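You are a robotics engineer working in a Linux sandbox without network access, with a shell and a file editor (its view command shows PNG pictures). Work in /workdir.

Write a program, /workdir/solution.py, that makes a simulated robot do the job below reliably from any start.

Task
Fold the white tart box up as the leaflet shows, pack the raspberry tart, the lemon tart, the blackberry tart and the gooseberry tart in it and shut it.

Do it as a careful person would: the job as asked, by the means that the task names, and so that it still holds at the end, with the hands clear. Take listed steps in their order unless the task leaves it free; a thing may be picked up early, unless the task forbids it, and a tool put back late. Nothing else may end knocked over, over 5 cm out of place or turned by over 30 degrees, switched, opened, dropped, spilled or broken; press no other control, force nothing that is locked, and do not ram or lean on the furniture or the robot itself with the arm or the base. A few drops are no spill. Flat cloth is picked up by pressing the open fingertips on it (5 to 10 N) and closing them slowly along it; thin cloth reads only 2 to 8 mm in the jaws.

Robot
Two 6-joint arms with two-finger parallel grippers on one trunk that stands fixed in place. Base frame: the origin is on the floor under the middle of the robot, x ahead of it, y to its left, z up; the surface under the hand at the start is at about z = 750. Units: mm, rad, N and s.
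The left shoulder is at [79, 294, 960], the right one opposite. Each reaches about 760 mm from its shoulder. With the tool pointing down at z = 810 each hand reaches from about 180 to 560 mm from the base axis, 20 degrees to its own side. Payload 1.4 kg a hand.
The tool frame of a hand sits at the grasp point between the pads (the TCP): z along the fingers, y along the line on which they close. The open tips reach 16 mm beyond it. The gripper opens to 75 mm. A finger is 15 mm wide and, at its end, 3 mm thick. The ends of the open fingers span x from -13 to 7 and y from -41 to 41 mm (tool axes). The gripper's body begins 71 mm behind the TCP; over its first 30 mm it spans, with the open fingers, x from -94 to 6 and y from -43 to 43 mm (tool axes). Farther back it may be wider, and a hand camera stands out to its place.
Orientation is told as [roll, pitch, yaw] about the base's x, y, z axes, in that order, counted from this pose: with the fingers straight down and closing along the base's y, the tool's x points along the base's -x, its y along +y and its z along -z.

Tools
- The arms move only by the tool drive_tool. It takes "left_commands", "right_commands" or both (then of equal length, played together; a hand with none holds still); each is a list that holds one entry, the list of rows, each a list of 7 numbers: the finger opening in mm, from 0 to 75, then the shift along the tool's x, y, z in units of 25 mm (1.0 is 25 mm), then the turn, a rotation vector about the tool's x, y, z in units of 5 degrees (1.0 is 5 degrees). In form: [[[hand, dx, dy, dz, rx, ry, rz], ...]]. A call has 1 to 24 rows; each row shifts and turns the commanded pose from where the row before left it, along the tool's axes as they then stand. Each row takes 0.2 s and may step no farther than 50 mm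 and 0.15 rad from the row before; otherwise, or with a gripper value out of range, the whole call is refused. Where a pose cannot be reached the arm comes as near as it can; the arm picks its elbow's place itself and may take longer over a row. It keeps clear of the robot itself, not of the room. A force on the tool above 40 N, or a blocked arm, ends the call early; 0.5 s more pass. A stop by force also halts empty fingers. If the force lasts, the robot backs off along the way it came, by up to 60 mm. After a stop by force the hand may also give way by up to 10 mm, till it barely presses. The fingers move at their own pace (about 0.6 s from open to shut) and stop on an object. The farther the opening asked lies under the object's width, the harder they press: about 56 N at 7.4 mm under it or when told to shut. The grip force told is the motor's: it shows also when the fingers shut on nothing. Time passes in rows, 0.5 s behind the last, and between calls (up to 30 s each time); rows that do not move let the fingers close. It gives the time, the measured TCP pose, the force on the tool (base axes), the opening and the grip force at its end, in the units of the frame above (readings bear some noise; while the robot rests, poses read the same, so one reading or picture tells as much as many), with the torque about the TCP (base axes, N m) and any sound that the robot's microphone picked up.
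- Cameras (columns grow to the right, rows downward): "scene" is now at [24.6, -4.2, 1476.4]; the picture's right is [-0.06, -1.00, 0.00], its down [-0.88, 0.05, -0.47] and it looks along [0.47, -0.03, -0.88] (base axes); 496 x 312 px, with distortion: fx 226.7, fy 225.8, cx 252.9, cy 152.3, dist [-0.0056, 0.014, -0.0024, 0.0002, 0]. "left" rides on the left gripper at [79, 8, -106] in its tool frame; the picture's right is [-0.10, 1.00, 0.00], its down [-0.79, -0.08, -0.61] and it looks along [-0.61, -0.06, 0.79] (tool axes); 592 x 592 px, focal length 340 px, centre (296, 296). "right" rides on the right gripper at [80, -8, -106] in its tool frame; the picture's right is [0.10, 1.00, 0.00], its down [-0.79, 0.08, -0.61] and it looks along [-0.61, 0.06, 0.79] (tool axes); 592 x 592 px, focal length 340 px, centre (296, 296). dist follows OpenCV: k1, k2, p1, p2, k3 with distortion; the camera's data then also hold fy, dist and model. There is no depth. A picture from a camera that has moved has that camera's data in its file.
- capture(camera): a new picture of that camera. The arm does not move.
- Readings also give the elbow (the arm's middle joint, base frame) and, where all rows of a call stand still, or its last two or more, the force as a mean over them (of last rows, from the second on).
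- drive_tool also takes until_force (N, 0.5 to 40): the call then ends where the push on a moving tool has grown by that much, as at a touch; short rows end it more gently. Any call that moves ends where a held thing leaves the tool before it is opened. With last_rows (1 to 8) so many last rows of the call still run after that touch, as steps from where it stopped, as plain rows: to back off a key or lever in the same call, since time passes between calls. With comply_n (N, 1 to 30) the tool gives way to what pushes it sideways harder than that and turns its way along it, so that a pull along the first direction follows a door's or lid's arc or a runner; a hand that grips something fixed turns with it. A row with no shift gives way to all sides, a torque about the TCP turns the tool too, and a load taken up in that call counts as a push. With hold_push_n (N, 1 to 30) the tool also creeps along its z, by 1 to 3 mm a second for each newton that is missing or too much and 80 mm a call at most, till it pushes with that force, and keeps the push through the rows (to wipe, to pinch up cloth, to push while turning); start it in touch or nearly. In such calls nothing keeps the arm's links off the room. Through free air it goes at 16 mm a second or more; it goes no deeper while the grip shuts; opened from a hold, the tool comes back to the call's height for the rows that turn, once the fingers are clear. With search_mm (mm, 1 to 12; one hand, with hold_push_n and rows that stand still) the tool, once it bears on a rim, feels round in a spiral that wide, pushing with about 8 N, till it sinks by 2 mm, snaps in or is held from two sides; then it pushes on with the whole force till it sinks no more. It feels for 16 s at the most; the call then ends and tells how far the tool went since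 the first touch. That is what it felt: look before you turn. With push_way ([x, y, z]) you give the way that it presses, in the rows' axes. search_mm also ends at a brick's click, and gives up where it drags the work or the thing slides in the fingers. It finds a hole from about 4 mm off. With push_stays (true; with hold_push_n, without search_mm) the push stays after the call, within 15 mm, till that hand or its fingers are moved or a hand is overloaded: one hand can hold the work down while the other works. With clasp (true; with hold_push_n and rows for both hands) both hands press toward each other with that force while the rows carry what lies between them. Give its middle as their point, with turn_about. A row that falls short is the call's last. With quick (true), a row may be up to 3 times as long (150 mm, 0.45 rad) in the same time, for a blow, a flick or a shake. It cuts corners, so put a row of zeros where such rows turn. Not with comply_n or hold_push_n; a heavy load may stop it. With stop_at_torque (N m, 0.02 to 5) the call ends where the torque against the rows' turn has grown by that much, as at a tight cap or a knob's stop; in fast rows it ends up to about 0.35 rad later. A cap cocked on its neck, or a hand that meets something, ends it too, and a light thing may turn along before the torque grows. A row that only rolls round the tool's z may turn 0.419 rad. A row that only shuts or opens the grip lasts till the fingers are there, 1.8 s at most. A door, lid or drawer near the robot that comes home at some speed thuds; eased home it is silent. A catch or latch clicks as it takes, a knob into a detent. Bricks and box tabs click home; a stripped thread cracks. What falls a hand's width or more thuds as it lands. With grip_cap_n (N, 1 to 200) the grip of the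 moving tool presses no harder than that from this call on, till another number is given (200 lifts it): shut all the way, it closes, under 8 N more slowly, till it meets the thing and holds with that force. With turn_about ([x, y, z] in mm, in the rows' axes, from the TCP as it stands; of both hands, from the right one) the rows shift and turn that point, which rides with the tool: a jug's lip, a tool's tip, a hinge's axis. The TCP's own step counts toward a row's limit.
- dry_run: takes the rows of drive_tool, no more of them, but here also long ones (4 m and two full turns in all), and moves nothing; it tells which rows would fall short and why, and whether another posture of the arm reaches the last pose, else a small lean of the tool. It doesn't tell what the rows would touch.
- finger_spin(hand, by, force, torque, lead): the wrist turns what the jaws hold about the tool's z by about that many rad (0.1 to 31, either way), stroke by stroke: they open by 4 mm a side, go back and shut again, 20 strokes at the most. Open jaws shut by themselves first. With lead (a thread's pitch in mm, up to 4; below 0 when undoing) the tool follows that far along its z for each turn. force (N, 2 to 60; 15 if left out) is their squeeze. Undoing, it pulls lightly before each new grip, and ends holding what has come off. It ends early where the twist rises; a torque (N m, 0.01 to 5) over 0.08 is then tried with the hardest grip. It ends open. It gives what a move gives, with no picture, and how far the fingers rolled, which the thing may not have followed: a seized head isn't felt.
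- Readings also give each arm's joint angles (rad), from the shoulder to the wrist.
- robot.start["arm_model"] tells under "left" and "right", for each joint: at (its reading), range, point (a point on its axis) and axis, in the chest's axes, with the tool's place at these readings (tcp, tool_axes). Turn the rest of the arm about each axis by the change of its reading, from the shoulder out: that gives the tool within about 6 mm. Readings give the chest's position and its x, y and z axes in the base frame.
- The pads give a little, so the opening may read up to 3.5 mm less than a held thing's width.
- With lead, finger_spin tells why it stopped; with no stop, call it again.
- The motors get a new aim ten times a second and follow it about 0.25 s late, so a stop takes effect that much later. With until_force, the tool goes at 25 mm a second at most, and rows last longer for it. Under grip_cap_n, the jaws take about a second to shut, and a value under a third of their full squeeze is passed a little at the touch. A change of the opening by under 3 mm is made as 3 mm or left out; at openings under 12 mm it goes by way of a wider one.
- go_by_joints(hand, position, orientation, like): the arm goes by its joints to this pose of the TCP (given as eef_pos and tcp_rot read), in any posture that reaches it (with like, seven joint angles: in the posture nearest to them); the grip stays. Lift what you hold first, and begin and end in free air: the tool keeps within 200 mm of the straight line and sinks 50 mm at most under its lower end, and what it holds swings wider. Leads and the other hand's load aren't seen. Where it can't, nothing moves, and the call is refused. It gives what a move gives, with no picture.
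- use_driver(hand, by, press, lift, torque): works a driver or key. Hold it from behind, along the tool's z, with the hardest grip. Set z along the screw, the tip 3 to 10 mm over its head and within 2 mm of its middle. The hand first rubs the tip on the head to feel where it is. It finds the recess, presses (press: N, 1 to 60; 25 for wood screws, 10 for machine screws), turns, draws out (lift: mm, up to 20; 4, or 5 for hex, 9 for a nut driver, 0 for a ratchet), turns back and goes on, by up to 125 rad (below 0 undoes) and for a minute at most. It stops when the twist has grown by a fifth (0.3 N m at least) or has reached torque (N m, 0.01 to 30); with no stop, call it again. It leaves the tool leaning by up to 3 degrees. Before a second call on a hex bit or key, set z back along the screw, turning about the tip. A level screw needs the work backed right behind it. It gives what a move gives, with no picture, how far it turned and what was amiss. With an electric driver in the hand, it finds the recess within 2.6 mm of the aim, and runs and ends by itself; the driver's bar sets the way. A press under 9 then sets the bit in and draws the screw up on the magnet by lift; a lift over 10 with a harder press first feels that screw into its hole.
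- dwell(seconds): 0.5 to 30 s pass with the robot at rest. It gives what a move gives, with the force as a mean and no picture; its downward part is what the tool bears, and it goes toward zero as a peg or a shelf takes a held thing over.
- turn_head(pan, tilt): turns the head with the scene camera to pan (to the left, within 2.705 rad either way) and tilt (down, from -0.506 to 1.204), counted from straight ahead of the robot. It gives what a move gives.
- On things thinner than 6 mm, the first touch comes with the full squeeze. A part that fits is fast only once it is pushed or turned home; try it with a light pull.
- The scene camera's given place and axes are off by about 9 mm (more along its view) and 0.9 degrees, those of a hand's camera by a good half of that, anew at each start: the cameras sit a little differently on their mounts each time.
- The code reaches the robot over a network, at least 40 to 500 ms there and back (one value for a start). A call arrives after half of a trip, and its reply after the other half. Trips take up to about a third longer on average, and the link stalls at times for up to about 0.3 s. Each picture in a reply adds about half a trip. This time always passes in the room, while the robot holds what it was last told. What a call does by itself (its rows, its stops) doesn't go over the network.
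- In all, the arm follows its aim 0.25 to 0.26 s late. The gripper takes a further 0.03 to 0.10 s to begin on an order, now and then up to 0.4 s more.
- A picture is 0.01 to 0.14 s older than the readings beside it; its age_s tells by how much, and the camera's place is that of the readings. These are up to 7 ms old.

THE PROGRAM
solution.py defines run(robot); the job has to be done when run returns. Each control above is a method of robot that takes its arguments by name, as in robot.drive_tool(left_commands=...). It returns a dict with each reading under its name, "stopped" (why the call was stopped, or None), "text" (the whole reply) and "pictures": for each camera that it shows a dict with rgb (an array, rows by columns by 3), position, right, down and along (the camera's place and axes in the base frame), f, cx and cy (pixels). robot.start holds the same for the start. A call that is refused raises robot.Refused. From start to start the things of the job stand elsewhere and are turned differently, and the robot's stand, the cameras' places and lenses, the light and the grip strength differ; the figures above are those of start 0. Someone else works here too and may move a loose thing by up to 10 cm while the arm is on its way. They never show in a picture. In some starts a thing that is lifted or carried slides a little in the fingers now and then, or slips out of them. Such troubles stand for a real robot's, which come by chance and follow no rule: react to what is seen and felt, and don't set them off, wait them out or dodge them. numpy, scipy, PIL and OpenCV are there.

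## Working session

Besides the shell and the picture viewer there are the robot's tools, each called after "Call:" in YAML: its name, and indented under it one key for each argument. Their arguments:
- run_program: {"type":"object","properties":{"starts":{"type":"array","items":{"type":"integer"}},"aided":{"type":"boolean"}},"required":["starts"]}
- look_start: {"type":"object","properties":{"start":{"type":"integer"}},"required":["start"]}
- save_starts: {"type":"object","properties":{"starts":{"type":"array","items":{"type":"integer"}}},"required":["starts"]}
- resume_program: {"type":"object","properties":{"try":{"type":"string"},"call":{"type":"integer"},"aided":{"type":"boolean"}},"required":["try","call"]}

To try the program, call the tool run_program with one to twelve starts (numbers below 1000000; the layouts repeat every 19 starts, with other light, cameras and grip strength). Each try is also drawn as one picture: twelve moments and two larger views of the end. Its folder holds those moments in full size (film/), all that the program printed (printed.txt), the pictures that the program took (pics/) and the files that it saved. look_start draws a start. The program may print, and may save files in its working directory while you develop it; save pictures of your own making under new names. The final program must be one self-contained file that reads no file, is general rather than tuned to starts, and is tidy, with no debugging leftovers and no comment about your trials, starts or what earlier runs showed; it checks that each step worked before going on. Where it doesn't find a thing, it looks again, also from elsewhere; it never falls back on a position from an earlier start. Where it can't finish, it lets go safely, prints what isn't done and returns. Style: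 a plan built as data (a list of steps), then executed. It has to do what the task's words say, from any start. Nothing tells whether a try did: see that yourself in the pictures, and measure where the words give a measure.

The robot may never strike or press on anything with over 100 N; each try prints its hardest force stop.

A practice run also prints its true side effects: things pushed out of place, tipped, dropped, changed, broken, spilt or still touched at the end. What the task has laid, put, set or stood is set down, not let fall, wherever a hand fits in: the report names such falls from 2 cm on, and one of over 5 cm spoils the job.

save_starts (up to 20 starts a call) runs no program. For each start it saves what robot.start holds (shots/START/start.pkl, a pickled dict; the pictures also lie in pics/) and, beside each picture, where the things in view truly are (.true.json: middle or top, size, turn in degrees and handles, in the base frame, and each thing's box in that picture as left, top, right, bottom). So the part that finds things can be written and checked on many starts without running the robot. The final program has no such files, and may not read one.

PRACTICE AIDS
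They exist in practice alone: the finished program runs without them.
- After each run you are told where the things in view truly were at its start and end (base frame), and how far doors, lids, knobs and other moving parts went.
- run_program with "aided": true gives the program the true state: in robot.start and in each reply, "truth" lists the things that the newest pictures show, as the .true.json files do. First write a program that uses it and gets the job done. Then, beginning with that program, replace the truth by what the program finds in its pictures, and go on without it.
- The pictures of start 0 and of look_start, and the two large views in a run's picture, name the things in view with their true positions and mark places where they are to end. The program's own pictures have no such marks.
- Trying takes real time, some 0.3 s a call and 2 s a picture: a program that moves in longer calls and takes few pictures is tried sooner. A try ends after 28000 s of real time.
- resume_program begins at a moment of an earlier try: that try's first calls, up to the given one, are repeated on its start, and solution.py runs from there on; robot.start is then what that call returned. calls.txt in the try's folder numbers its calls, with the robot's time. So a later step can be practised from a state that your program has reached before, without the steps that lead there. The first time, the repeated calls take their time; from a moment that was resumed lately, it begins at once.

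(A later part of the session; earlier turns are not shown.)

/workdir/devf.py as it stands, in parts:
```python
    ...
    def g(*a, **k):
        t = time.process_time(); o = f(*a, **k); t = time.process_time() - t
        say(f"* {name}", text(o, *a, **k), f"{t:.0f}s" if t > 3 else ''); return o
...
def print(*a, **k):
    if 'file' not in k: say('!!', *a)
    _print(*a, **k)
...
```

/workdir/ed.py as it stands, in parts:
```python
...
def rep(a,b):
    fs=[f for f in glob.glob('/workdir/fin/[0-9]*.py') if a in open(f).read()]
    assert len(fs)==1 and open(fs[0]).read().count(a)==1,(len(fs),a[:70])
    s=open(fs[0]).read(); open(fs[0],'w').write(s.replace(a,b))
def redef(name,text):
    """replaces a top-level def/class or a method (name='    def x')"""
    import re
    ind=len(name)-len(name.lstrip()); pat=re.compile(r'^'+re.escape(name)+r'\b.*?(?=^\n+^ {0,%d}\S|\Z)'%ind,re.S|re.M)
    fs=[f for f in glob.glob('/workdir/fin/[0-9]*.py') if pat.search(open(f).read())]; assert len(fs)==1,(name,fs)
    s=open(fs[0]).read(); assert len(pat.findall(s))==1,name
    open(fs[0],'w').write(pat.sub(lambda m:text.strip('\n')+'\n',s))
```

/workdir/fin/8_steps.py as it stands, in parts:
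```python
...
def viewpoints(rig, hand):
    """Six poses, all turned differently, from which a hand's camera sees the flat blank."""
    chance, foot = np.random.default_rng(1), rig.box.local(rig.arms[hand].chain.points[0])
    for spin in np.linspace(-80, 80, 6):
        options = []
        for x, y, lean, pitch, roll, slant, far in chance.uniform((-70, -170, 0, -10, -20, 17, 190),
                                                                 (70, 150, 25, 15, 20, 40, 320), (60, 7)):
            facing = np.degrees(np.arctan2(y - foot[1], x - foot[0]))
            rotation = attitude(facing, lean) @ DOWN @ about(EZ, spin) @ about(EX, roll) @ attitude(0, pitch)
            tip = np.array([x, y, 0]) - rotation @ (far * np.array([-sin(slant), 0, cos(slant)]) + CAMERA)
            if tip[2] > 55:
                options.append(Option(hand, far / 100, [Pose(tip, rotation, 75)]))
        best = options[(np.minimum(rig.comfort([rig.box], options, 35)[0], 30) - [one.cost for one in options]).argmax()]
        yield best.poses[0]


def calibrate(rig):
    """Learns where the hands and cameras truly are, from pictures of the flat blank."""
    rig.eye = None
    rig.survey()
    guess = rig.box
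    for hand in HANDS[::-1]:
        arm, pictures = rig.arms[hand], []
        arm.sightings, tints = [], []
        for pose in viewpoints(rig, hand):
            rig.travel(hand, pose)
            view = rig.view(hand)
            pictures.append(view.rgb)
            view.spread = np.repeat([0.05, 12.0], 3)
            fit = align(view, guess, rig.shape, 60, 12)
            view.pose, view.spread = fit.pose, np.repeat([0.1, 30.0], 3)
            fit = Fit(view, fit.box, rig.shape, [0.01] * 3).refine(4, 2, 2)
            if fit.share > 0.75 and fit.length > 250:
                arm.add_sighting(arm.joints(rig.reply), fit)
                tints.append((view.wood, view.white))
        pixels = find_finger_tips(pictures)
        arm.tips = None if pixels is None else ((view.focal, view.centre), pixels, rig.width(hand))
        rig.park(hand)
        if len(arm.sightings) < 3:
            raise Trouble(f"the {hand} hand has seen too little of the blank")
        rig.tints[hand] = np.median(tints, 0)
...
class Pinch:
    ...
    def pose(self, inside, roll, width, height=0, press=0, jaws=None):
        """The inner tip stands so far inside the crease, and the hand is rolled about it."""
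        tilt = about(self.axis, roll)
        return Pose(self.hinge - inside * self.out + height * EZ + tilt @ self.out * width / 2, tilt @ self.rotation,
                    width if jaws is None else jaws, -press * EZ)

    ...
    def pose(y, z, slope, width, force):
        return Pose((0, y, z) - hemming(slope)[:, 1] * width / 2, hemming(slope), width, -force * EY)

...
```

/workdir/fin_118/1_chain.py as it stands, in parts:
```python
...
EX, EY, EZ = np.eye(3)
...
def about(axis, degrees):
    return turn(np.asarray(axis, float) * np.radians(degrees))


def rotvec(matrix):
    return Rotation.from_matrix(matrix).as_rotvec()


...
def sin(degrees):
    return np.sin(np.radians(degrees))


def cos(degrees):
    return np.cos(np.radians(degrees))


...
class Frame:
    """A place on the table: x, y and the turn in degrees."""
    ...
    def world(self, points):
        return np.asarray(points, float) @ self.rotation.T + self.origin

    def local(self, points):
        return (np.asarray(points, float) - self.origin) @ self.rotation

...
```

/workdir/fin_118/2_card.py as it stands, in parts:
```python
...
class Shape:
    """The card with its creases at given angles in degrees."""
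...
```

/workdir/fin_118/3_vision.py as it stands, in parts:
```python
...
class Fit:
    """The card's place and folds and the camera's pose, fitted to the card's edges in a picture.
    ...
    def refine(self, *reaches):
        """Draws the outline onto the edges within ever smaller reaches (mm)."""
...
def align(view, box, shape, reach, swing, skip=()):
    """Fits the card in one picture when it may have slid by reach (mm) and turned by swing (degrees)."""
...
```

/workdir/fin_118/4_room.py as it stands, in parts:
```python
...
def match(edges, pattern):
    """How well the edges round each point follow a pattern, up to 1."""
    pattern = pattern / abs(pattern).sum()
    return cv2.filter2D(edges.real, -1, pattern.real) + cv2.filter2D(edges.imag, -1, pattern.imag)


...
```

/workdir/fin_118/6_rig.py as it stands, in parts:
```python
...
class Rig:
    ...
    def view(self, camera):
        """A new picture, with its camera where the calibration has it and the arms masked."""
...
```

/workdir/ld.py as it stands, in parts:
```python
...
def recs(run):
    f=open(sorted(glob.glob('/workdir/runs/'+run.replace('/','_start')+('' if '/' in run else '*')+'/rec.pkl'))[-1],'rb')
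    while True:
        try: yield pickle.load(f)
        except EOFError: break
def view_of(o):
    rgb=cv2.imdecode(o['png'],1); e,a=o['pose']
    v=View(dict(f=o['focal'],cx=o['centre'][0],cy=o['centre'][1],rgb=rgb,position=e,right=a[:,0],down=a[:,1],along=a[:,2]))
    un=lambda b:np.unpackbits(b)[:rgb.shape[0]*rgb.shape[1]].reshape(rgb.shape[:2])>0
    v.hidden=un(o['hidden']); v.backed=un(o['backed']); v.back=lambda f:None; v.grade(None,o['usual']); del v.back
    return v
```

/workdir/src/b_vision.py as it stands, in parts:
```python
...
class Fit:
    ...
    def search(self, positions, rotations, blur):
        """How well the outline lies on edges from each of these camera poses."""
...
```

View /workdir/v/a.png

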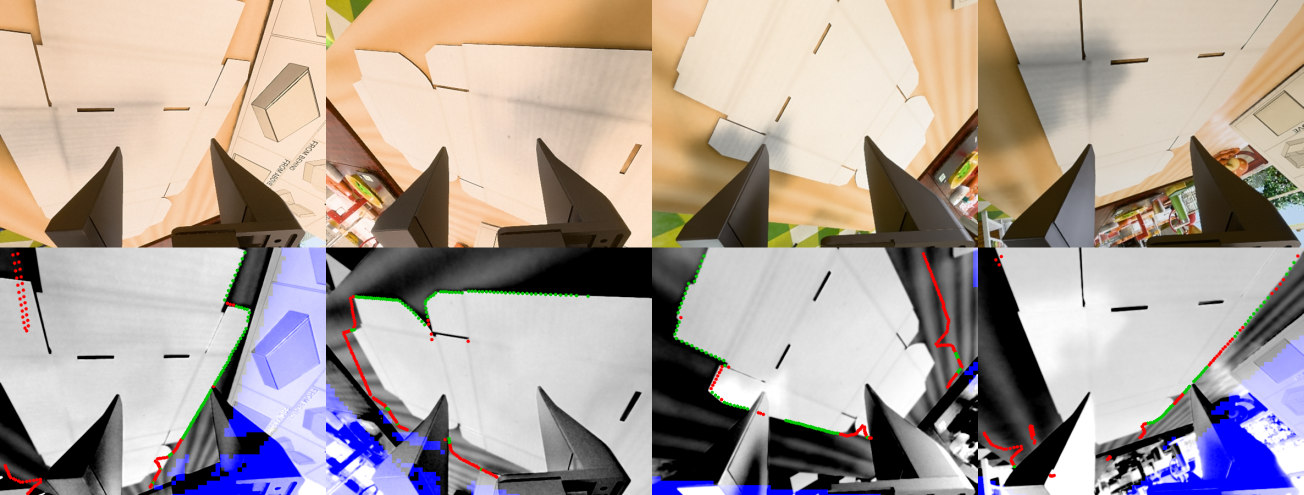

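```bash
cd /workdir && cat ed.py && cat > e120.py <<'E'
from ed import *
rep('''def calibrate(rig):''','''def see_blank(view, box, shape):
    """Fits the flat blank in a picture whose camera may be some centimetres higher or lower than it is read."""
    (eye, axes), fits = view.pose, []
    for rise in (0, 20, -20, 40, -40, 60):
        view.pose, view.spread = (eye + rise * EZ, axes), np.repeat([0.05, 12.0], 3)
        fit = align(view, box, shape, 70, 14)
        view.pose, view.spread = fit.pose, np.repeat([0.1, 30.0], 3)
        fits.append(Fit(view, fit.box, shape, [0.01] * 3).refine(6, 4, 2, 2))
        if fits[-1].share > 0.93:
            break
    return max(fits, key=Fit.support)


def calibrate(rig):''')
rep('''            view.spread = np.repeat([0.05, 12.0], 3)
            fit = align(view, guess, rig.shape, 60, 12)
            view.pose, view.spread = fit.pose, np.repeat([0.1, 30.0], 3)
            fit = Fit(view, fit.box, rig.shape, [0.01] * 3).refine(4, 2, 2)
''','''            fit = see_blank(view, guess, rig.shape)
''')
rep("chance, foot = np.random.default_rng(1),","chance, foot = np.random.default_rng(1 + rig.attempt),")
E
python3 e120.py; cat > t_cal.py <<'E'
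from ld import *
import multiprocessing as mp
def one(run):
    R=[]
    for r in recs(run):
        if r['control']=='view' and r['step']==1 and r['camera']!='scene': R.append(r)
        if len(R)==12: break
    out=[]; t=time.time()
    for r in R:
        v=view_of(r); z=v.pose[0][2]; f=see_blank(v,Frame(*r['box']),Shape({}))
        out.append(f"{f.share:.2f}/{f.length:.0f}/{f.pose[0][2]-z:+.0f}")
    return run+' '+' '.join(out[:6])+' | '+' '.join(out[6:])+f' {time.time()-t:.0f}s'
with mp.get_context('fork').Pool(2) as p:
    for l in p.imap(one,sys.argv[1:]): print(l)
E
OMP_NUM_THREADS=1 python3 t_cal.py $(for s in 40 53 44 45 46 48 50 52 55 56; do echo 118/$s; done)
```

```text
import glob
def rep(a,b):
    fs=[f for f in glob.glob('/workdir/fin/[0-9]*.py') if a in open(f).read()]
    assert len(fs)==1 and open(fs[0]).read().count(a)==1,(len(fs),a[:70])
    s=open(fs[0]).read(); open(fs[0],'w').write(s.replace(a,b))
def redef(name,text):
    """replaces a top-level def/class or a method (name='    def x')"""
    import re
    ind=len(name)-len(name.lstrip()); pat=re.compile(r'^'+re.escape(name)+r'\b.*?(?=^\n+^ {0,%d}\S|\Z)'%ind,re.S|re.M)
    fs=[f for f in glob.glob('/workdir/fin/[0-9]*.py') if pat.search(open(f).read())]; assert len(fs)==1,(name,fs)
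    s=open(fs[0]).read(); assert len(pat.findall(s))==1,name
    open(fs[0],'w').write(pat.sub(lambda m:text.strip('\n')+'\n',s))
118/40 0.99/380/-2 0.98/552/-2 0.99/652/-2 0.90/544/-6 0.98/680/+2 0.78/248/+17 | 0.72/136/-34 0.98/944/+10 0.93/868/+7 0.95/616/+9 0.98/864/+14 0.99/528/+18 6s
118/53 0.99/432/+6 0.95/560/+1 0.82/448/+3 0.94/460/+6 0.99/388/+6 0.98/520/+9 | 0.97/1016/+12 0.99/964/+10 0.82/772/+8 0.99/808/-2 0.96/760/+11 0.98/564/+10 4s
118/44 1.00/420/+18 0.95/500/+12 0.95/588/+8 0.98/564/+5 0.99/432/+14 1.00/408/+11 | 0.85/732/-8 0.97/500/-5 0.98/1012/-7 0.99/840/-5 0.96/700/+0 0.93/596/+6 3s
118/45 0.95/440/+12 0.90/536/+7 1.00/532/-0 0.98/480/+7 0.96/348/+9 0.93/592/+13 | 0.95/928/+9 0.96/1064/+5 0.51/528/+34 0.76/692/+4 0.95/584/+1 0.74/444/+1 8s
118/46 1.00/448/+2 0.89/372/+1 0.98/424/-2 0.93/460/+2 0.93/356/-0 0.97/440/+5 | 0.93/540/+7 0.81/184/+6 0.96/732/+4 0.95/644/+7 0.96/568/+7 0.98/524/+11 5s
118/48 0.99/408/+10 1.00/484/+5 1.00/504/+6 0.98/520/+6 0.98/396/+12 0.80/244/+12 | 0.99/308/+3 0.97/396/+6 0.92/856/+3 0.93/568/+15 0.98/436/+6 0.94/380/+4 5s
118/50 1.00/356/+4 0.91/472/+4 0.95/608/+3 0.99/508/-2 1.00/388/+5 0.99/288/+3 | 1.00/188/-16 0.94/860/-2 0.98/508/-3 0.98/516/-0 0.99/700/+7 0.98/432/-2 4s
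118/52 1.00/452/-4 1.00/508/-3 0.99/564/-3 0.96/508/-1 0.98/396/+2 0.82/260/+6 | 0.98/380/+6 0.97/936/+1 0.94/824/-6 0.96/640/+0 0.99/692/+5 0.95/380/+0 4s
118/55 0.99/440/+14 0.98/440/+9 0.97/492/+5 0.95/520/+2 0.95/392/+8 0.93/304/+9 | 1.00/424/+19 0.95/560/+18 0.96/832/+15 0.90/484/+13 0.99/756/+12 0.99/432/+7 5s
118/56 0.98/420/+6 0.93/508/+2 0.97/456/-1 0.94/492/-1 0.97/680/+0 0.98/256/+4 | 0.97/344/+8 0.92/860/+4 0.94/944/-2 0.99/668/+2 0.96/692/+6 0.98/456/+1 4s
```

```bash
cd /workdir && cat > t_cal3.py <<'E'
from ld import *
for run in sys.argv[1:]:
    R=[]
    for r in recs(run):
        if r['control']=='view' and r['step']==1 and r['camera']!='scene': R.append(r)
        if len(R)==12: break
    for r in R[6:]:
        v=view_of(r); p=v.pose; g=Frame(*r['box']); f=see_blank(v,g,Shape({}))
        rot=g.rotation@f.box.rotation.T@f.pose[1]; eye=g.world(f.box.local(f.pose[0]))
        print(run,r['n'],f"{f.share:.2f} {f.length:.0f}",np.degrees(rotvec(rot@p[1].T)),eye-p[0])
E
python3 t_cal3.py 118/40 118/53 118/45
```

```text
118/40 20 0.72 136 [-0.4 -1.4 -0.1] [ 39.1 -12.7 -33.8]
118/40 22 0.98 944 [-2.8 -0.  -1.6] [-7.4 15.  10.4]
118/40 24 0.93 868 [-3.  -1.6 -1.5] [-13.2  10.3   6.6]
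118/40 26 0.95 616 [-3.2 -1.9 -2.4] [-12.1  14.8   8.9]
118/40 28 0.98 864 [-3.7 -1.3 -1.5] [-12.9  19.1  14.3]
118/40 30 0.99 528 [-2.6 -1.  -1.1] [-20.6   2.6  17.7]
118/53 21 0.97 1016 [-4.2 -3.5 -0.1] [-37.5  -7.   12.3]
118/53 23 0.99 964 [-4.3 -3.6  0.7] [-32.8  -7.    9.6]
118/53 25 0.82 772 [-4.3 -2.8  0.9] [-33.3 -12.4   8.4]
118/53 27 0.99 808 [-3.3 -4.2  0.8] [-31.9 -11.   -2.1]
118/53 29 0.96 760 [-3.4 -3.9  1. ] [-25.6  -9.3  11. ]
118/53 31 0.98 564 [-2.2 -3.9  0.8] [-24.5  -4.   10.4]
118/45 21 0.95 928 [-2.  -2.6 -0.9] [  8.3 -17.    8.9]
118/45 23 0.96 1064 [-1.7 -2.2 -0.3] [  7.2 -16.3   4.5]
118/45 25 0.51 528 [-0.9 -1.5 -1.8] [16.  37.9 33.8]
118/45 27 0.76 692 [-1.9 -2.7 -0.6] [ 14.7 -11.8   4.1]
118/45 29 0.95 584 [-1.  -3.8 -0.9] [  6.4 -11.5   0.6]
118/45 31 0.74 444 [-1.7 -2.7 -0.4] [ 10.2 -13.7   0.5]
```

```bash
cd /workdir && cat > e121.py <<'E'
from ed import *
redef('def see_blank','''
def see_blank(view, box, shape):
    """Fits the flat blank in a picture whose camera may lean by some degrees more than it is read."""
    (eye, axes), fits = view.pose, []
    for lean, way in [(0, 0), *product([4], (0, 180, 60, 240, 120, 300))]:
        view.pose, view.spread = (eye, about((cos(way), sin(way), 0), lean) @ axes), np.repeat([0.05, 12.0], 3)
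        fit = align(view, box, shape, 70, 14)
        view.pose, view.spread = fit.pose, np.repeat([0.1, 30.0], 3)
        fits.append(Fit(view, fit.box, shape, [0.01] * 3).refine(6, 4, 2, 2))
        if fits[-1].share > 0.93 and fits[-1].length > 300:
            break
    return max(fits, key=Fit.support)
''')
E
python3 e121.py; OMP_NUM_THREADS=1 python3 t_cal.py $(for s in 40 53 44 45 46 48 50 52 55 56; do echo 118/$s; done); grep -h "fit_errors" runs/118_start*/log.txt runs/116_start*/log.txt
```

```text
118/40 0.99/380/-2 0.98/552/-2 0.99/656/-2 0.90/544/-6 0.98/680/+2 0.78/248/+17 | 0.73/160/+4 0.98/944/+10 0.93/868/+7 0.95/616/+9 0.98/864/+14 0.99/528/+18 7s
118/53 0.99/432/+6 0.95/560/+1 0.82/448/+3 0.94/460/+6 0.99/388/+6 0.98/520/+9 | 0.97/1016/+12 0.99/964/+10 0.82/768/+8 0.99/812/-2 0.96/760/+10 0.98/564/+10 6s
118/44 1.00/420/+18 0.95/500/+12 0.95/588/+8 0.98/564/+5 0.99/432/+14 1.00/408/+11 | 0.85/732/-8 0.97/500/-5 0.98/1012/-7 0.99/840/-5 0.96/700/+0 0.93/596/+6 4s
118/45 0.95/440/+12 0.89/540/+7 1.00/532/-0 0.98/480/+7 0.96/348/+9 0.93/596/+13 | 0.95/928/+9 0.96/1064/+5 0.75/704/+2 0.76/696/+4 0.95/584/+1 0.74/444/+1 7s
118/46 1.00/448/+2 0.89/372/+1 0.98/424/-2 0.93/460/+2 0.93/352/+5 0.97/440/+5 | 0.93/540/+7 0.87/180/-7 0.96/732/+4 0.95/644/+7 0.96/568/+7 0.98/524/+11 5s
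118/48 0.99/408/+10 1.00/484/+5 1.00/504/+6 0.98/520/+6 0.98/396/+12 0.80/244/+12 | 0.99/308/+3 0.97/396/+6 0.92/860/+3 0.92/556/+6 0.98/436/+6 0.94/380/+4 5s
118/50 1.00/356/+4 0.91/472/+4 0.95/608/+3 0.99/508/-2 1.00/388/+5 0.99/292/+3 | 1.00/248/-3 0.94/860/-2 0.98/508/-3 0.98/516/-0 0.99/700/+7 0.98/432/-2 4s
118/52 1.00/452/-4 1.00/508/-3 0.99/564/-3 0.96/508/-1 0.98/396/+2 0.80/260/+6 | 0.99/400/+7 0.97/936/+1 0.94/824/-6 0.96/640/+0 0.99/692/+5 0.95/380/+0 3s
118/55 0.99/440/+14 0.98/440/+9 0.97/492/+5 0.95/520/+2 0.95/392/+8 0.91/284/+9 | 1.00/424/+19 0.95/560/+18 0.96/832/+15 0.89/480/+13 0.99/756/+12 0.99/432/+7 3s
118/56 0.98/420/+6 0.93/508/+2 0.97/456/-1 0.94/492/-1 0.97/680/+0 0.98/256/+4 | 0.97/344/+8 0.92/860/+4 0.94/944/-2 0.99/668/+2 0.96/692/+6 0.98/456/+1 4s
* fit_errors moved[-9,2,1] err[-3.7 -0.1  0. ] left n6 rms1.6 tipsTrue right n6 rms1.2 tipsTrue 
* fit_errors moved[-5,8,0] err[ 6.8 -0.4 -0.1] left n3 rms0.9 tipsTrue right n6 rms1.2 tipsTrue 
* fit_errors moved[-5,6,0] err[-5.1 -2.9  0. ] left n5 rms1.0 tipsTrue right n6 rms1.5 tipsTrue 
* fit_errors moved[19,-12,1] err[3.7 5.5 0.4] left n6 rms0.5 tipsTrue right n5 rms0.7 tipsTrue 
* fit_errors moved[1,12,1] err[-0.4 10.4  1.2] left n5 rms0.7 tipsTrue right n6 rms0.8 tipsTrue 
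* fit_errors moved[22,-23,0] err[ 3.6 -2.1 -0.6] left n5 rms3.9 tipsTrue right n6 rms1.7 tipsTrue 
* fit_errors moved[6,14,2] err[ 0.2 11.6  1.6] left n6 rms0.8 tipsTrue right n6 rms1.2 tipsTrue 
* fit_errors moved[-1,0,-1] err[1.5 2.4 0.1] left n6 rms1.2 tipsTrue right n6 rms1.2 tipsTrue 
* fit_errors moved[-8,-20,-2] err[  2.  -11.2  -1.3] left n3 rms0.5 tipsTrue right n6 rms0.7 tipsTrue 
* fit_errors moved[-9,6,2] err[15.3  9.1  2.1] left n5 rms0.7 tipsTrue right n6 rms1.4 tipsTrue 
* fit_errors moved[0,-7,0] err[14.5 -1.   0.1] left n4 rms1.1 tipsTrue right n5 rms1.6 tipsTrue 
* fit_errors moved[9,-4,0] err[-5.3 -0.3  0.3] left n6 rms1.1 tipsTrue right n6 rms1.2 tipsTrue 
* fit_errors moved[0,11,1] err[0.8 6.9 1.4] left n5 rms1.0 tipsTrue right n6 rms1.7 tipsTrue 
* fit_errors moved[-23,-10,0] err[-16.    1.7  -0.4] left n6 rms1.2 tipsTrue right n6 rms1.3 tipsTrue 
```

```bash
cd /workdir && ./S 118/44 7 13 | ./C | grep -E "^==|^!|^\?|^=|dwell|best_place" | cut -c1-150
```

```text
== 7 raise the back wall #256 t738 B[341,-231,-2]
* best_place [342,-235,-2]->[440,-225,-26] hint(380, -100, -10) worth[17] space24 
= #260 hand r25 share0.91 len344 moved[-2,0,-1] err[-1,-4,-1] cam[0,0,2]
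 #267 dwell B[397,-312,-28]z843 BW91
= #272 hand r45 share0.89 len988 moved[-5,-3,0] err[-1,-5,1] cam[0,0,-2] BW=35/35
== 8 start the near wing #272 t791 B[436,-223,-27] BW35
* best_place [435,-228,-26]->[410,-220,28] hint(410, -170, 12) worth[18] space27 19s
= #274 hand r25 share0.99 len584 moved[2,7,-1] err[1,2,0] cam[0,0,4]
= #281 hand r45 share0.93 len748 moved[4,6,0] err[0,6,1] cam[0,0,2]
= #284 hand r25 share0.94 len376 moved[-8,3,-2] err[-8,9,0] cam[0,0,0]
 #288 dwell B[433,-216,23] BW33 LID2 NW115
= #293 hand r45 share0.99 len1368 moved[12,-2,-1] err[4,3,0] cam[0,0,2] NW=72/68
== 9 bend the far wing #293 t878 B[415,-216,26] BW34 LID-2 NW68
* best_place [419,-213,26]->[530,-200,-86] hint(410, -150, -70) worth[17] space25 5s
= #295 hand r25 share0.90 len516 moved[-6,-7,0] err[-2,-4,0] cam[0,0,3]
= #303 hand r45 share0.99 len1148 moved[-4,-2,0] err[-4,-1,0] cam[0,0,3]
= #306 hand r25 share0.98 len908 moved[14,4,1] err[10,3,0] cam[-1,0,2]
 #311 dwell B[531,-187,-84]z757 BW32 FWg149 NW68
= #316 hand r45 share0.99 len1560 moved[-6,-2,0] err[-1,-1,0] cam[0,0,2] FWg=87/88
== 10 bend the near wing #316 t954 B[534,-199,-86] BW33 FWg88 LID-2 NW68
* best_place [533,-200,-86]->[533,-200,-86] hint(410, -150, -70) worth[17] space28 
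= #318 hand r25 share0.93 len1108 moved[4,-4,1] err[4,-4,1] cam[0,0,3]
 #322 dwell B[540,-218,-88]z783 BW29 FWg88 LID18 NW145
= #327 hand r45 share0.97 len1268 moved[-3,-34,-10] err[1,-2,0] cam[0,0,2] NW=86/86
== 11 press the near wing in #327 t991 B[533,-236,-95] BW30 FWg88 LID3 NW86
* best_place [534,-238,-95]->[460,-210,-18] hint(400, -110, -10) worth[20,20] space17 
= #329 hand r25 share0.99 len568 moved[0,0,-1] err[2,-2,0] cam[0,0,3]
= #338 hand r45 share0.96 len1128 moved[0,2,0] err[-3,-2,0] cam[0,0,1]
= #340 hand r25 share0.90 len736 moved[5,5,-2] err[3,3,-1] cam[0,0,1]
 #347 dwell B[463,-213,-11]z800 BW32 FWg88 NW88
= #356 hand r45 share0.99 len1288 moved[9,-5,-1] err[-3,0,0] cam[0,0,3] NW=86/86
* best_place [475,-207,-20]->[475,-207,-20] hint(400, -110, -10) worth[17,18] space14 
= #358 hand r25 share0.94 len932 moved[3,4,-1] err[0,3,-1] cam[0,0,0]
 #366 dwell B[475,-219,-19]z801 BW32 FWg88 NW107
= #375 hand r45 share1.00 len1412 moved[4,-6,-1] err[-4,-1,0] cam[0,0,1] NW=86/86
* best_place [482,-210,-22]->[482,-210,-22] hint(400, -110, -10) worth[16,15] space22 
= #377 hand r25 share0.88 len704 moved[4,4,-1] err[0,3,-1] cam[0,0,1]
 #383 dwell B[485,-222,-19]z801 BW32 FWg88
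= #392 hand r45 share0.99 len1444 moved[5,-3,0] err[-5,-1,0] cam[0,0,1] NW=86/86
* best_place [491,-209,-23]->[385,-185,-2] hint(400, -110, -10) worth[18,19] space12 
= #394 hand r25 share0.96 len324 moved[6,-4,-1] err[1,-5,-1] cam[0,0,0]
= #401 hand r45 share0.98 len948 moved[-2,-1,-1] err[-2,-1,0] cam[0,0,1]
= #403 hand r25 share0.90 len744 moved[1,2,-1] err[-1,2,-1] cam[0,0,1]
 #410 dwell B[385,-191,4]z801 BW32 FWg88 NW88
= #419 hand r45 share0.96 len724 moved[6,-3,-1] err[-5,-3,0] cam[0,0,1] NW=90/86
== 12 press the far wing in #419 t1257 B[395,-183,-5] BW33 FWg88 LID3 NW86
* best_place [390,-186,-5]->[390,-186,-5] hint(400, -110, -10) worth[20,20] space12 
= #422 hand r25 share0.86 len752 moved[-2,1,0] err[-7,-2,0] cam[0,0,4]
 #430 dwell B[396,-198,-7]z802 BW32 FWg108 NW86
= #439 hand r45 share0.98 len1224 moved[3,7,0] err[-3,-1,1] cam[0,0,3] FWg=89/88
* best_place [390,-178,-5]->[390,-178,-5] hint(400, -110, -10) worth[20,19] space2 
= #441 hand r25 share0.94 len912 moved[-3,3,-1] err[-5,2,0] cam[0,0,5]
 #448 dwell B[396,-191,-8]z801 BW32 FWg108 NW86
= #457 hand r45 share0.96 len980 moved[1,4,0] err[-3,0,1] cam[0,0,1] FWg=93/88
== 13 fold the flap in #457 t1368 B[392,-171,-7] BW32 FWg88 LID2 NW86
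* best_place [389,-171,-6]->[389,-171,-6] hint(410, -130, 0) worth[18] space-3 
? #460 locate failed r25 B[392,-171,-7] BW32 FWg88 LID2 NW86
!! fold the flap in: the box is not where it should be
= #464 scene r140 share0.94 len1820 moved[-1,-1,0] err[-4,-1,1] cam[0,0,0] FL=60/1
= #466 hand r20 share1.00 len1468 moved[4,4,-1] err[-1,3,0] cam[0,0,3] FL=57/1
```

```bash
cd /workdir && for s in 45 46 48 50 52 55 56; do echo "--- $s"; ./S 118/$s 11 12 | ./C | grep -E "^!|^\?|dwell|^=.*(NW=|FWg=)" | sed -E 's/share.*cam\[[-0-9,]*\]//' | cut -c1-110; done
```

```text
--- 45
 #358 dwell B[436,-225,-13]z799 BW31 FWg87
= #367 hand r45  NW=94/90
 #375 dwell B[437,-226,-17]z799 BW32 FWg87 NW164
= #384 hand r45  NW=102/98
 #394 dwell B[438,-223,-16]z800 BW32 FWg169
= #403 hand r45  FWg=99/98
--- 46
 #359 dwell B[397,-117,-1]z798 BW31 FWg89 NW91
= #368 hand r45  NW=90/89
 #377 dwell B[410,-113,-4]z798 BW31 FWg89 NW89
= #386 hand r45  NW=88/89
 #395 dwell B[407,-110,-2]z798 BW30 FWg89 NW89
= #404 hand r45  NW=88/89
 #412 dwell B[424,-110,-5]z797 BW29 FWg89 NW90
= #422 hand r45  NW=93/89
 #430 dwell B[430,-107,-13]z797 BW30 FWg108 NW89
= #439 hand r45  FWg=94/89
 #447 dwell B[423,-109,-11]z798 BW30 FWg110 NW89
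= #457 hand r45  FWg=90/89
 #466 dwell B[420,-105,-11]z798 BW30 FWg106 NW89
= #476 hand r45  FWg=90/89
 #485 dwell B[412,-105,-9]z798 BW30 FWg165 NW89
= #495 hand r45  FWg=99/99
--- 48
 #370 dwell B[468,-129,-19]z799 BW32 FWg90 NW167
= #379 hand r45  NW=97/98
 #388 dwell B[473,-130,-19]z799 BW31 FWg170
= #397 hand r45  FWg=99/99
--- 50
 #363 dwell B[404,-130,4]z796 BW29 FWg90 NW89
= #373 hand r45  NW=89/89
 #383 dwell B[416,-126,4]z794 BW28 FWg90 NW89
= #392 hand r45  NW=91/89
 #402 dwell B[429,-133,-1]z795 BW29 FWg89 NW107
= #411 hand r45  NW=91/89
 #420 dwell B[436,-138,-6]z795 BW29 FWg117 NW89
= #429 hand r45  FWg=94/90
 #439 dwell B[436,-139,-5]z795 BW28 FWg156 NW89
= #448 hand r45  FWg=96/93
--- 52
 #351 dwell B[438,-187,-10]z799 BW31 FWg88 NW88
= #361 hand r45  NW=92/88
 #371 dwell B[448,-189,-12]z799 BW31 FWg88 NW88
= #381 hand r45  NW=92/88
 #390 dwell B[447,-197,-18]z800 BW32 FWg171 NW88
= #399 hand r45  FWg=103/99
--- 55
!! press the near wing in: the right hand cannot reach far enough
= #325 scene r140  NW=86/89
= #327 hand r20  NW=89/89
 #344 dwell B[414,-139,-12]z799 BW31 FWg90 NW166
= #353 hand r45  NW=97/98
 #361 dwell B[420,-140,-13]z799 BW31 FWg167
= #370 hand r45  FWg=104/100
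--- 56
 #377 dwell B[339,-145,11]z798 BW30 FWg89 NW92
= #386 hand r45  NW=89/90
 #394 dwell B[342,-145,11]z799 BW31 FWg89 NW90
= #403 hand r45  NW=91/90
 #413 dwell B[346,-145,10]z799 BW31 FWg89 NW90
= #422 hand r45  NW=91/90
 #432 dwell B[353,-148,1]z800 BW32 FWg142 NW90
= #441 hand r45  FWg=89/89
 #450 dwell B[342,-143,-2]z799 BW32 FWg104 NW90
= #459 hand r45  FWg=101/89
```

```bash
cd /workdir && ./N 118/44 357 374 | cut -c1-120;  ./N 118/44 440 449 | cut -c1-120
```

```text
#357 r g[-74,-216,145] e[-4,1,-2] w75 G0 F[3,1,1] B[478,-207,-20] BW32 FBe88 FFe90 FS92 FW90 FWg88 IW99 LID2 NBe88 NFe90
= #358 hand r25 share0.94 len932 moved[3,4,-1] err[0,3,-1] cam[0,0,0]
#359 r g[-74,-217,93] e[-2,-1,0] w75 G0 F[-1,-1,3]
#360 r g[-74,-217,93] e[1,1,-1] w75 G0 F[-3,-3,0]
#361 r g[-74,-217,93] e[-1,0,-1] w75 G0 F[3,1,-1]
#362 r g[-74,-240,15] e[-1,-1,0] w75 G0 F[0,2,2] B[473,-220,-20]z798 BW31
#363 r g[-74,-240,5] e[-2,-1,2] w74 G0 F[-4,2,16] B[473,-221,-20]z802
#365 r g[-46,-240,5] e[-16,1,3] w21 G3 F[2,1,6] B[475,-219,-19]z801 BW32 NW107
#366 dwell
#367 r g[-74,-240,7] e[-6,1,2] w74 G0 F[-1,4,20] B[481,-220,-18]z801 NW86
#368 r g[-74,-240,9] e[-3,1,-1] w75 G0 F[4,-1,-2] B[481,-220,-18]z800
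#369 r g[-80,-240,11] e[5,2,-1] w40 G0 F[-4,0,2] B[483,-220,-19]z800
#370 r g[-80,-240,11] e[1,3,-1] w2 G56 F[-3,1,2] B[479,-220,-21]z801 NW98
#371 r g[-80,-211,90] e[2,4,-2] w2 G56 F[-4,-3,0] B[487,-205,-22] NW97
#372 r g[-80,-211,90] e[0,2,-1] w2 G56 F[-4,-4,0] B[486,-209,-22] BW33 LID3
#373 r g[-71,-185,138] e[1,2,-2] w40 G0 F[-1,-2,-2] BW32 NW86
#374 r g[-66,-153,202] e[0,-1,-2] w75 G0 F[3,2,1]
#440 r g[74,-215,146] e[-4,1,-2] w74 G0 F[-6,1,0] B[393,-177,-6] BW32 FBe88 FFe90 FS91 FW90 FWg88 IW99 LID3 NBe87 NFe90 
= #441 hand r25 share0.94 len912 moved[-3,3,-1] err[-5,2,0] cam[0,0,5]
#442 r g[74,-217,92] e[-3,1,0] w74 G0 F[-1,0,2]
#443 r g[74,-217,92] e[1,0,0] w74 G0 F[-7,0,0]
#444 r g[74,-240,15] e[0,1,-1] w74 G0 F[0,1,2] B[392,-191,-6]z799
#445 r g[74,-240,5] e[1,0,4] w74 G0 F[3,2,19] B[392,-193,-6]z802
#447 r g[46,-240,5] e[22,-2,6] w20 G2 F[0,0,5] B[396,-191,-8]z801 FWg108
#448 dwell
#449 r g[74,-240,8] e[12,-2,6] w74 G0 F[-1,1,15] B[391,-188,-9]z801 FWg88
```

```bash
cd /workdir && python3 - <<'E'
import glob,re
for f in sorted(glob.glob('runs/11[1-8]_start*/log.txt')):
    L=open(f).read().split('\n'); out=[]
    for i,l in enumerate(L):
        m=re.match(r' #(\d+) r g\[(-?)4[56],(-\d+),[3-6]\] e(\S+) w(\S+) G(\d+) F(\S+)',l)
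        if m:
            p=re.match(r' #\d+ r g\S+ e(\S+) w\S+ G\d+ F(\S+)',L[i-1]); k='NW' if m[2] else 'FWg'
            a=re.search(k+r'(\d+)',l); ch=[x for x in L[max(0,i-16):i] if x.startswith('* choose') and 'wing' in x]
            b=re.search(r'B\[(\S+?)\]',l)
            print(f[5:-8],k[0],a and a[1],'y',m[3],'pin',p and (p[1],p[2]),'end',m[4],m[7],'G'+m[6],b[1],ch and ' '.join(ch[-1].split()[-3:]))
E
```

```text
111_start0 N 170 y -240 pin ('[1,-2,0]', '[-3,4,19]') end [-4,-1,1] [0,3,16] G0 485,-130,-54 al0 lean12 f-1
111_start0 F 168 y -240 pin ('[-1,0,1]', '[1,-1,20]') end [2,0,2] [0,-1,18] G0 486,-130,-54 al0 lean0 f1
111_start5 N 167 y -240 pin ('[1,-1,1]', '[-4,1,20]') end [-7,0,2] [1,3,15] G0 474,-92,-43 al0 lean12 f-1
111_start5 F 166 y -240 pin ('[0,-1,3]', '[2,2,24]') end [7,-2,5] [-1,4,26] G0 482,-94,-47 al0 lean-12 f1
114_start18 N 155 y -240 pin ('[-5,1,2]', '[-5,3,28]') end [-11,2,4] [3,2,24] G17 397,-122,-9 al0 lean0 f-1
114_start18 F 167 y -240 pin ('[0,1,1]', '[1,-1,23]') end [5,2,2] [-1,-2,21] G0 404,-125,-11 al0 lean0 f-1
114_start4 N 164 y -240 pin ('[-1,1,-1]', '[-6,2,25]') end [-9,2,1] [2,1,16] G2 416,-127,-10 al0 lean0 f-1
114_start4 F 164 y -240 pin ('[0,0,-1]', '[3,1,21]') end [5,0,0] [-1,2,21] G0 420,-129,-10 al0 lean0 f1
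114_start6 N 166 y -240 pin ('[0,2,1]', '[-3,-1,20]') end [-6,2,3] [3,2,16] G3 463,-194,-27 al0 lean0 f-1
114_start6 N 163 y -240 pin ('[-3,-1,2]', '[-4,5,25]') end [-7,0,3] [3,2,19] G2 469,-199,-29 al0 lean0 f-1
114_start6 N 166 y -240 pin ('[0,1,1]', '[-4,0,22]') end [-5,1,3] [2,1,16] G0 476,-205,-31 al0 lean0 f-1
114_start6 F 168 y -240 pin ('[-2,-2,2]', '[5,3,20]') end [3,0,2] [-1,0,15] G0 482,-211,-32 al0 lean0 f1
114_start8 N 163 y -240 pin ('[-3,-1,2]', '[-4,2,24]') end [-9,2,2] [1,1,16] G0 408,-117,-10 al0 lean0 f-1
114_start8 F 166 y -240 pin ('[-1,0,0]', '[1,0,21]') end [3,1,1] [-1,-1,20] G0 408,-117,-3 al0 lean0 f-1
115_start10 N 105 y -240 pin ('[-4,2,1]', '[-6,-5,26]') end [-10,0,3] [1,0,17] G6 455,-145,-16 al0 lean0 f1
115_start10 N 104 y -240 pin ('[-4,3,2]', '[-8,-3,28]') end [-12,-1,3] [1,-2,18] G4 455,-143,-15 al0 lean0 f1
115_start10 N 108 y -240 pin ('[-3,-1,1]', '[-6,4,26]') end [-13,1,2] [0,1,16] G5 399,-127,-9 al0 lean0 f-1
115_start10 N 142 y -240 pin ('[-2,0,-1]', '[-4,3,16]') end [-10,3,2] [1,1,21] G6 404,-129,-10 al0 lean0 f-1
115_start10 F 168 y -240 pin ('[-3,2,0]', '[1,1,19]') end [5,1,2] [-2,2,17] G0 406,-129,-12 al0 lean0 f1
115_start15 N 62 y -240 pin ('[-2,0,1]', '[-3,2,24]') end [-34,-2,13] [0,2,25] G21 372,-161,2 al0 lean0 f-1
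115_start15 N 63 y -240 pin None end [-36,0,13] [-1,1,29] G18 380,-159,2 al0 lean0 f-1
115_start15 N 108 y -240 pin ('[-2,1,0]', '[-4,3,26]') end [-11,2,1] [1,0,13] G4 387,-157,3 al0 lean0 f-1
115_start15 N 124 y -240 pin ('[-2,0,1]', '[-5,8,27]') end [-20,1,3] [0,1,14] G5 391,-161,1 al0 lean12 f-1
115_start15 N 137 y -240 pin ('[-4,1,1]', '[-6,5,27]') end [-18,1,3] [0,2,14] G3 396,-161,0 al0 lean12 f-1
115_start16 N 106 y -240 pin ('[-2,3,-1]', '[-7,6,25]') end [-9,4,1] [1,2,16] G1 410,-143,-6 al0 lean0 f-1
115_start16 N 104 y -240 pin ('[-3,-1,0]', '[-5,4,24]') end [-8,3,0] [2,1,16] G0 420,-143,-6 al0 lean0 f-1
115_start16 N 164 y -240 pin ('[2,2,-1]', '[-1,1,13]') end [-6,3,0] [2,0,18] G0 425,-148,-10 al0 lean0 f-1
115_start16 F 161 y -240 pin ('[1,1,0]', '[1,2,15]') end [10,1,3] [-2,1,17] G9 432,-149,-10 al0 lean0 f1
115_start17 N 162 y -240 pin ('[-5,1,2]', '[-3,-5,28]') end [-11,1,5] [2,-3,20] G2 456,-107,-20 al0 lean0 f1
115_start3 N 111 y -240 pin ('[-4,-1,1]', '[-5,3,28]') end [-18,0,3] [1,1,14] G5 476,-186,-24 al0 lean0 f-1
115_start3 N 150 y -240 pin ('[-2,-1,1]', '[-4,3,23]') end [-10,2,3] [3,2,20] G6 483,-190,-25 al0 lean0 f-1
115_start3 F 168 y -240 pin ('[-1,2,1]', '[4,3,20]') end [6,1,3] [-2,2,21] G0 486,-191,-26 al0 lean0 f1
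116_start15 N 168 y -240 pin ('[-5,2,1]', '[-6,6,29]') end [-7,2,2] [1,3,26] G0 392,-193,-10 al0 lean0 f-1
116_start20 N 171 y -240 pin ('[-2,1,1]', '[-6,2,26]') end [-4,1,2] [1,2,20] G0 374,-152,-4 al0 lean0 f-1
116_start20 F 170 y -240 pin ('[-2,0,2]', '[2,1,23]') end [3,0,2] [-3,2,26] G0 379,-148,-2 al0 lean0 f1
116_start21 N 166 y -240 pin ('[-6,-1,1]', '[-4,5,32]') end [-8,-1,3] [2,2,28] G0 367,-117,-10 al0 lean0 f-1
116_start30 N 163 y -240 pin ('[-5,3,2]', '[-7,-4,27]') end [-9,2,3] [4,-1,26] G1 436,-192,-18 al0 lean0 f1
116_start31 N 168 y -240 pin ('[0,1,1]', '[-4,2,16]') end [-6,2,1] [1,0,16] G0 393,-126,-12 al0 lean0 f-1
116_start31 F 170 y -240 pin ('[0,2,1]', '[4,0,17]') end [3,1,2] [-1,0,17] G0 398,-130,-13 al0 lean0 f1
116_start32 N 168 y -240 pin ('[-3,-2,1]', '[-5,4,27]') end [-7,-1,1] [2,2,24] G0 464,-148,-11 al0 lean0 f-1
116_start32 F 168 y -240 pin ('[0,0,0]', '[5,0,18]') end [3,0,1] [-2,1,19] G0 470,-150,-12 al0 lean0 f1
118_start44 N 88 y -240 pin ('[-1,0,2]', '[-5,5,25]') end [-11,-6,4] [3,-1,0] G0 463,-213,-11 al0 lean0 f-1
118_start44 N 107 y -240 pin ('[-2,-1,2]', '[-4,2,16]') end [-16,1,3] [2,1,6] G3 475,-219,-19 al0 lean0 f-1
118_start44 N 99 y -240 pin ('[-3,2,2]', '[-5,3,20]') end [-14,1,4] [1,0,4] G0 485,-222,-19 al0 lean0 f-1
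118_start44 N 88 y -240 pin ('[0,0,2]', '[-6,3,24]') end [-12,0,3] [3,1,3] G0 385,-191,4 al0 lean0 f-1
118_start44 F 109 y -240 pin ('[0,0,4]', '[4,3,17]') end [20,-4,6] [0,0,5] G2 396,-198,-7 al0 lean0 f1
118_start44 F 108 y -240 pin ('[1,0,4]', '[3,2,19]') end [22,-2,6] [0,0,5] G2 396,-191,-8 al0 lean0 f1
118_start45 N 101 y -240 pin ('[1,0,4]', '[-6,3,20]') end [-9,-1,6] [3,2,7] G0 436,-225,-13 al0 lean0 f-1
118_start45 N 163 y -240 pin ('[1,-1,3]', '[-5,0,12]') end [-5,-2,4] [3,2,11] G2 437,-226,-17 al0 lean0 f-1
118_start45 F 169 y -240 pin ('[-1,1,5]', '[5,2,10]') end [5,2,5] [-2,1,17] G0 438,-223,-16 al0 lean0 f1
118_start46 N 91 y -240 pin ('[-3,-1,2]', '[-5,4,29]') end [-13,-7,5] [3,1,0] G0 397,-117,-1 al0 lean0 f-1
118_start46 N 89 y -240 pin ('[-4,0,2]', '[-6,-7,31]') end [-13,8,6] [2,0,-1] G0 410,-113,-5 al0 lean0 f1
118_start46 N 89 y -240 pin ('[-1,1,2]', '[-3,-6,27]') end [-13,6,4] [1,0,1] G0 407,-110,-2 al0 lean0 f1
118_start46 N 90 y -240 pin ('[-1,2,1]', '[-1,-5,20]') end [-11,2,2] [2,-1,3] G0 424,-110,-5 al0 lean0 f1
118_start46 F 108 y -240 pin ('[0,-1,3]', '[4,3,18]') end [17,0,4] [-2,0,7] G2 430,-107,-13 al0 lean0 f1
118_start46 F 111 y -240 pin ('[0,1,2]', '[4,-1,16]') end [18,0,4] [0,0,6] G2 423,-109,-11 al0 lean0 f-1
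118_start46 F 106 y -240 pin ('[0,0,3]', '[5,-2,18]') end [17,0,5] [-1,1,6] G1 420,-105,-11 al0 lean0 f-1
118_start46 F 165 y -240 pin ('[-1,2,1]', '[4,0,13]') end [7,2,2] [-3,-1,13] G0 412,-105,-9 al0 lean0 f-1
118_start48 N 167 y -240 pin ('[0,0,1]', '[-4,1,10]') end [-7,0,1] [2,2,12] G0 468,-129,-19 al0 lean0 f-1
118_start48 F 170 y -240 pin ('[1,0,1]', '[4,1,8]') end [5,0,1] [-3,1,16] G0 473,-130,-19 al0 lean0 f1
118_start50 N 89 y -240 pin ('[-2,2,2]', '[-6,-3,27]') end [-16,7,4] [2,-1,1] G0 404,-130,4 al0 lean0 f1
118_start50 N 89 y -240 pin ('[-1,0,1]', '[-4,4,22]') end [-12,0,2] [3,2,5] G0 416,-126,4 al0 lean0 f-1
118_start50 N 107 y -240 pin ('[0,-1,1]', '[-3,3,19]') end [-10,-1,1] [2,2,9] G2 429,-133,-1 al0 lean0 f-1
118_start50 F 117 y -240 pin ('[2,1,1]', '[5,3,14]') end [19,1,2] [-1,1,11] G3 436,-138,-6 al0 lean0 f1
118_start50 F 156 y -240 pin ('[0,2,1]', '[5,-2,13]') end [10,2,3] [-3,0,15] G10 436,-139,-5 al0 lean0 f-1
118_start52 N 88 y -240 pin ('[-1,2,2]', '[-4,-3,20]') end [-12,2,3] [2,-1,4] G0 438,-187,-10 al0 lean0 f1
118_start52 N 88 y -240 pin ('[-2,2,4]', '[-6,-5,26]') end [-16,7,6] [2,0,2] G0 447,-189,-12 al0 lean0 f1
118_start52 F 171 y -240 pin ('[-1,1,1]', '[5,2,11]') end [2,1,1] [-3,1,14] G0 447,-197,-18 al0 lean0 f1
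118_start55 N 166 y -240 pin ('[0,0,1]', '[-4,2,10]') end [-6,2,2] [2,0,12] G0 414,-139,-12 al0 lean0 f-1
118_start55 F 167 y -240 pin ('[1,2,1]', '[4,1,8]') end [6,1,1] [-3,2,16] G0 420,-140,-13 al0 lean0 f1
118_start56 N 92 y -240 pin ('[-3,1,3]', '[-5,3,24]') end [-11,0,4] [2,1,1] G0 339,-145,11 al0 lean0 f-1
118_start56 N 90 y -240 pin ('[-4,0,2]', '[-5,3,24]') end [-13,-1,4] [2,1,2] G0 342,-145,11 al0 lean0 f-1
118_start56 N 90 y -240 pin ('[-3,0,2]', '[-4,4,25]') end [-13,-2,4] [2,1,2] G0 346,-145,10 al0 lean0 f-1
118_start56 F 142 y -240 pin ('[-1,1,3]', '[3,2,15]') end [18,-1,5] [-1,0,8] G2 353,-148,1 al0 lean0 f1
118_start56 F 104 y -240 pin ('[-1,-2,6]', '[3,4,20]') end [15,-2,6] [-2,2,8] G0 342,-143,-2 al0 lean0 f1
```

```bash
cd /workdir && diff <(sed -n '/^def pressing/,/^# ---/p' fin_116/8_steps.py) <(sed -n '/^def pressing/,/^# ---/p' fin/8_steps.py); for f in runs/116_start*/log.txt; do echo $f; awk '/^== /{on=($2>=11 && $2<=12 && $2!="end")} on' $f | grep -B3 -E "^!" | ./C | cut -c1-130; done | head -60
```

```text
1c1
< def pressing(pinch, angle):
---
> def pressing(pinch, angle, press=13):
6c6,7
<     return [pinch.pose(WING_PIN, max(roll, 3), width, press=13) for roll, width in [(3, 75), (spans[0][0], 75)] + spans]
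---
>     return [pinch.pose(WING_PIN, max(roll, 3), width, press=press - 3 * (width < 44))
>             for roll, width in [(3, 75), (spans[0][0], 75)] + spans]
25c26
<     options, flat = [], lid_laid_flat(rig.shape)
---
>     options, flat, angle = [], lid_laid_flat(rig.shape), min(rig.shape[name], 90)
28c29
<         poses = laying_flat(rig.shape, pinch)[:3] + pressing(pinch, min(rig.shape[name], 90) - 4)
---
>         poses = laying_flat(rig.shape, pinch)[:3] + pressing(pinch, angle - 4)
43c44
<     rig.go(hand, *down[2:], speed=8)
---
>     low, unsure = down[-1].but(shift=6 * EZ), {}
45,46c46,49
<         rig.go(hand, poses[3], speed=3, rest=1)
<         rig.go(hand, *poses[4:], speed=2, spin=2)
---
>         rig.go(hand, *down[2:-1], low.but(shift=6 * EZ), speed=8)
>         rig.go(hand, down[-1], pressing(pinch, angle, 5)[0], speed=3, rest=2)
>         path = pressing(pinch, angle - 4, 5 + 0.85 * (17 - rig.reply[hand + "_contact_force"][2]))
>         rig.go(hand, *path, speed=2, spin=2)
48,49c51,53
<         rig.go(hand, *poses[:4:-1], speed=4, spin=5)
<     rig.go(hand, down[-1], speed=4, spin=5)
---
>         angle, unsure = 97, {name: (0, 116)}
>         rig.go(hand, *path[:0:-1], speed=4, spin=5)
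>     rig.go(hand, low, speed=4, spin=5)
54,55c58,59
<     rig.shape = rig.shape.but({name: 100})
<     rig.inspect({name: (0, 116)})
---
>     rig.shape = rig.shape.but({name: angle - 1})
>     rig.inspect(unsure)
runs/116_start15/log.txt
 #422 r g[74,-216,94] e[0,1,-1] w75.0 G0 F[0,0,2] B[362,-180,-9] BW34 FWg89 LID-2
 #423 r g[74,-240,3] e[-2,1,1] w75.0 G0 F[-2,2,10] B[360,-194,-9]z800 BW32 FWg89
 #424 r g[74,-240,5] e[-3,1,1] w74.8 G0 F[4,3,23] B[360,-194,-9]z800 BW32 FWg89
!#425 stopped in row 23 (right hand): the force on the tool passed its limit at 47 N (the readings are from after th
runs/116_start20/log.txt
 #386 r g[-74,-217,93] e[-1,5,0] w75.0 G0 F[0,1,2] B[405,-195,-12] BW34 FWg87 LID-2 NW89
 #387 r g[-74,-217,93] e[1,2,0] w75.0 G0 F[2,1,1] B[405,-195,-12] BW34 FWg87 LID-2 NW89
 #388 r g[-74,-217,93] e[0,0,0] w75.0 G0 F[4,1,-1] B[405,-195,-12] BW34 FWg87 LID-2 NW89
!#389 stopped in row 15 (right hand): the force on the tool passed its limit at 40 N (the readings are from after th
 #390 r g[-76,-240,7] e[0,0,0] w75.0 G0 F[0,0,-1] B[402,-208,-12]z799 BW32 FWg87 NW89
!! press the near wing in: stopped in row 15 (right hand): the force on the tool passed its limit at 40 N (the readings are from a
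--
 #397 r g[-147,-236,180] e[4,1,-1] w75.0 G0 F[-4,1,-2] B[402,-208,-12]z799 BW32 FWg87 NW89
 #398 l g[-87,55,71] e[-1,1,1] w55.9 G0 F[-7,4,1] B[390,-239,-6]z796 BW32 FWg87 NW89
? #399 locate failed r25 B[390,-239,-6]z796 BW32 FWg87 NW89
!! press the near wing in: the box is not where it should be
--
? #407 locate failed r25 B[391,-243,-7]z799 BW32 FWg87 NW89
 #408 r g[87,45,28] e[-1,0,1] w55.9 G0 F[-1,0,2] B[391,-243,-7]z799 BW32 FWg87 NW89
 #409 r g[87,45,28] e[0,0,-1] w0.0 G44 F[-5,-1,-1] B[391,-243,-7]z799 BW32 FWg87 NW89
!! press the near wing in: the far side is not in the jaws
--
? #418 locate failed r25 B[393,-229,-7] BW35 FWg87 NW89
 #419 r g[-87,20,28] e[-2,-1,0] w55.9 G0 F[-1,0,2] B[393,-229,-7] BW35 FWg87 NW89
 #420 r g[-86,20,28] e[0,0,-2] w0.0 G44 F[-3,-2,3] B[393,-229,-7] BW35 FWg87 NW89
!! press the near wing in: the near side is not in the jaws
runs/116_start21/log.txt
 #360 r g[74,-219,90] e[1,0,-1] w74.9 G0 F[-5,-3,0] B[377,-104,-12] BW33 FWg88 LID-2
 #361 r g[74,-240,3] e[-2,1,3] w74.9 G0 F[-2,2,17] B[374,-118,-12]z799 BW32 FWg88
 #362 r g[74,-240,5] e[-4,1,3] w74.9 G0 F[4,4,29] B[374,-118,-12]z799 BW32 FWg88
!#363 stopped in row 23 (right hand): the force on the tool passed its limit at 49 N (the readings are from after th
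runs/116_start30/log.txt
 #364 r g[74,-217,92] e[-1,-1,0] w75.0 G0 F[0,0,2] B[378,-141,-10] BW34 FWg88 LID-2
 #365 r g[74,-240,3] e[-2,-2,2] w75.0 G0 F[-3,2,8] B[375,-156,-10]z800 BW32 FWg88
 #366 r g[74,-240,5] e[-3,-1,2] w74.7 G0 F[3,2,20] B[375,-156,-10]z800 BW32 FWg88
!#367 stopped in row 24 (right hand): the force on the tool passed its limit at 41 N (the readings are from after th
runs/116_start31/log.txt
runs/116_start32/log.txt
```

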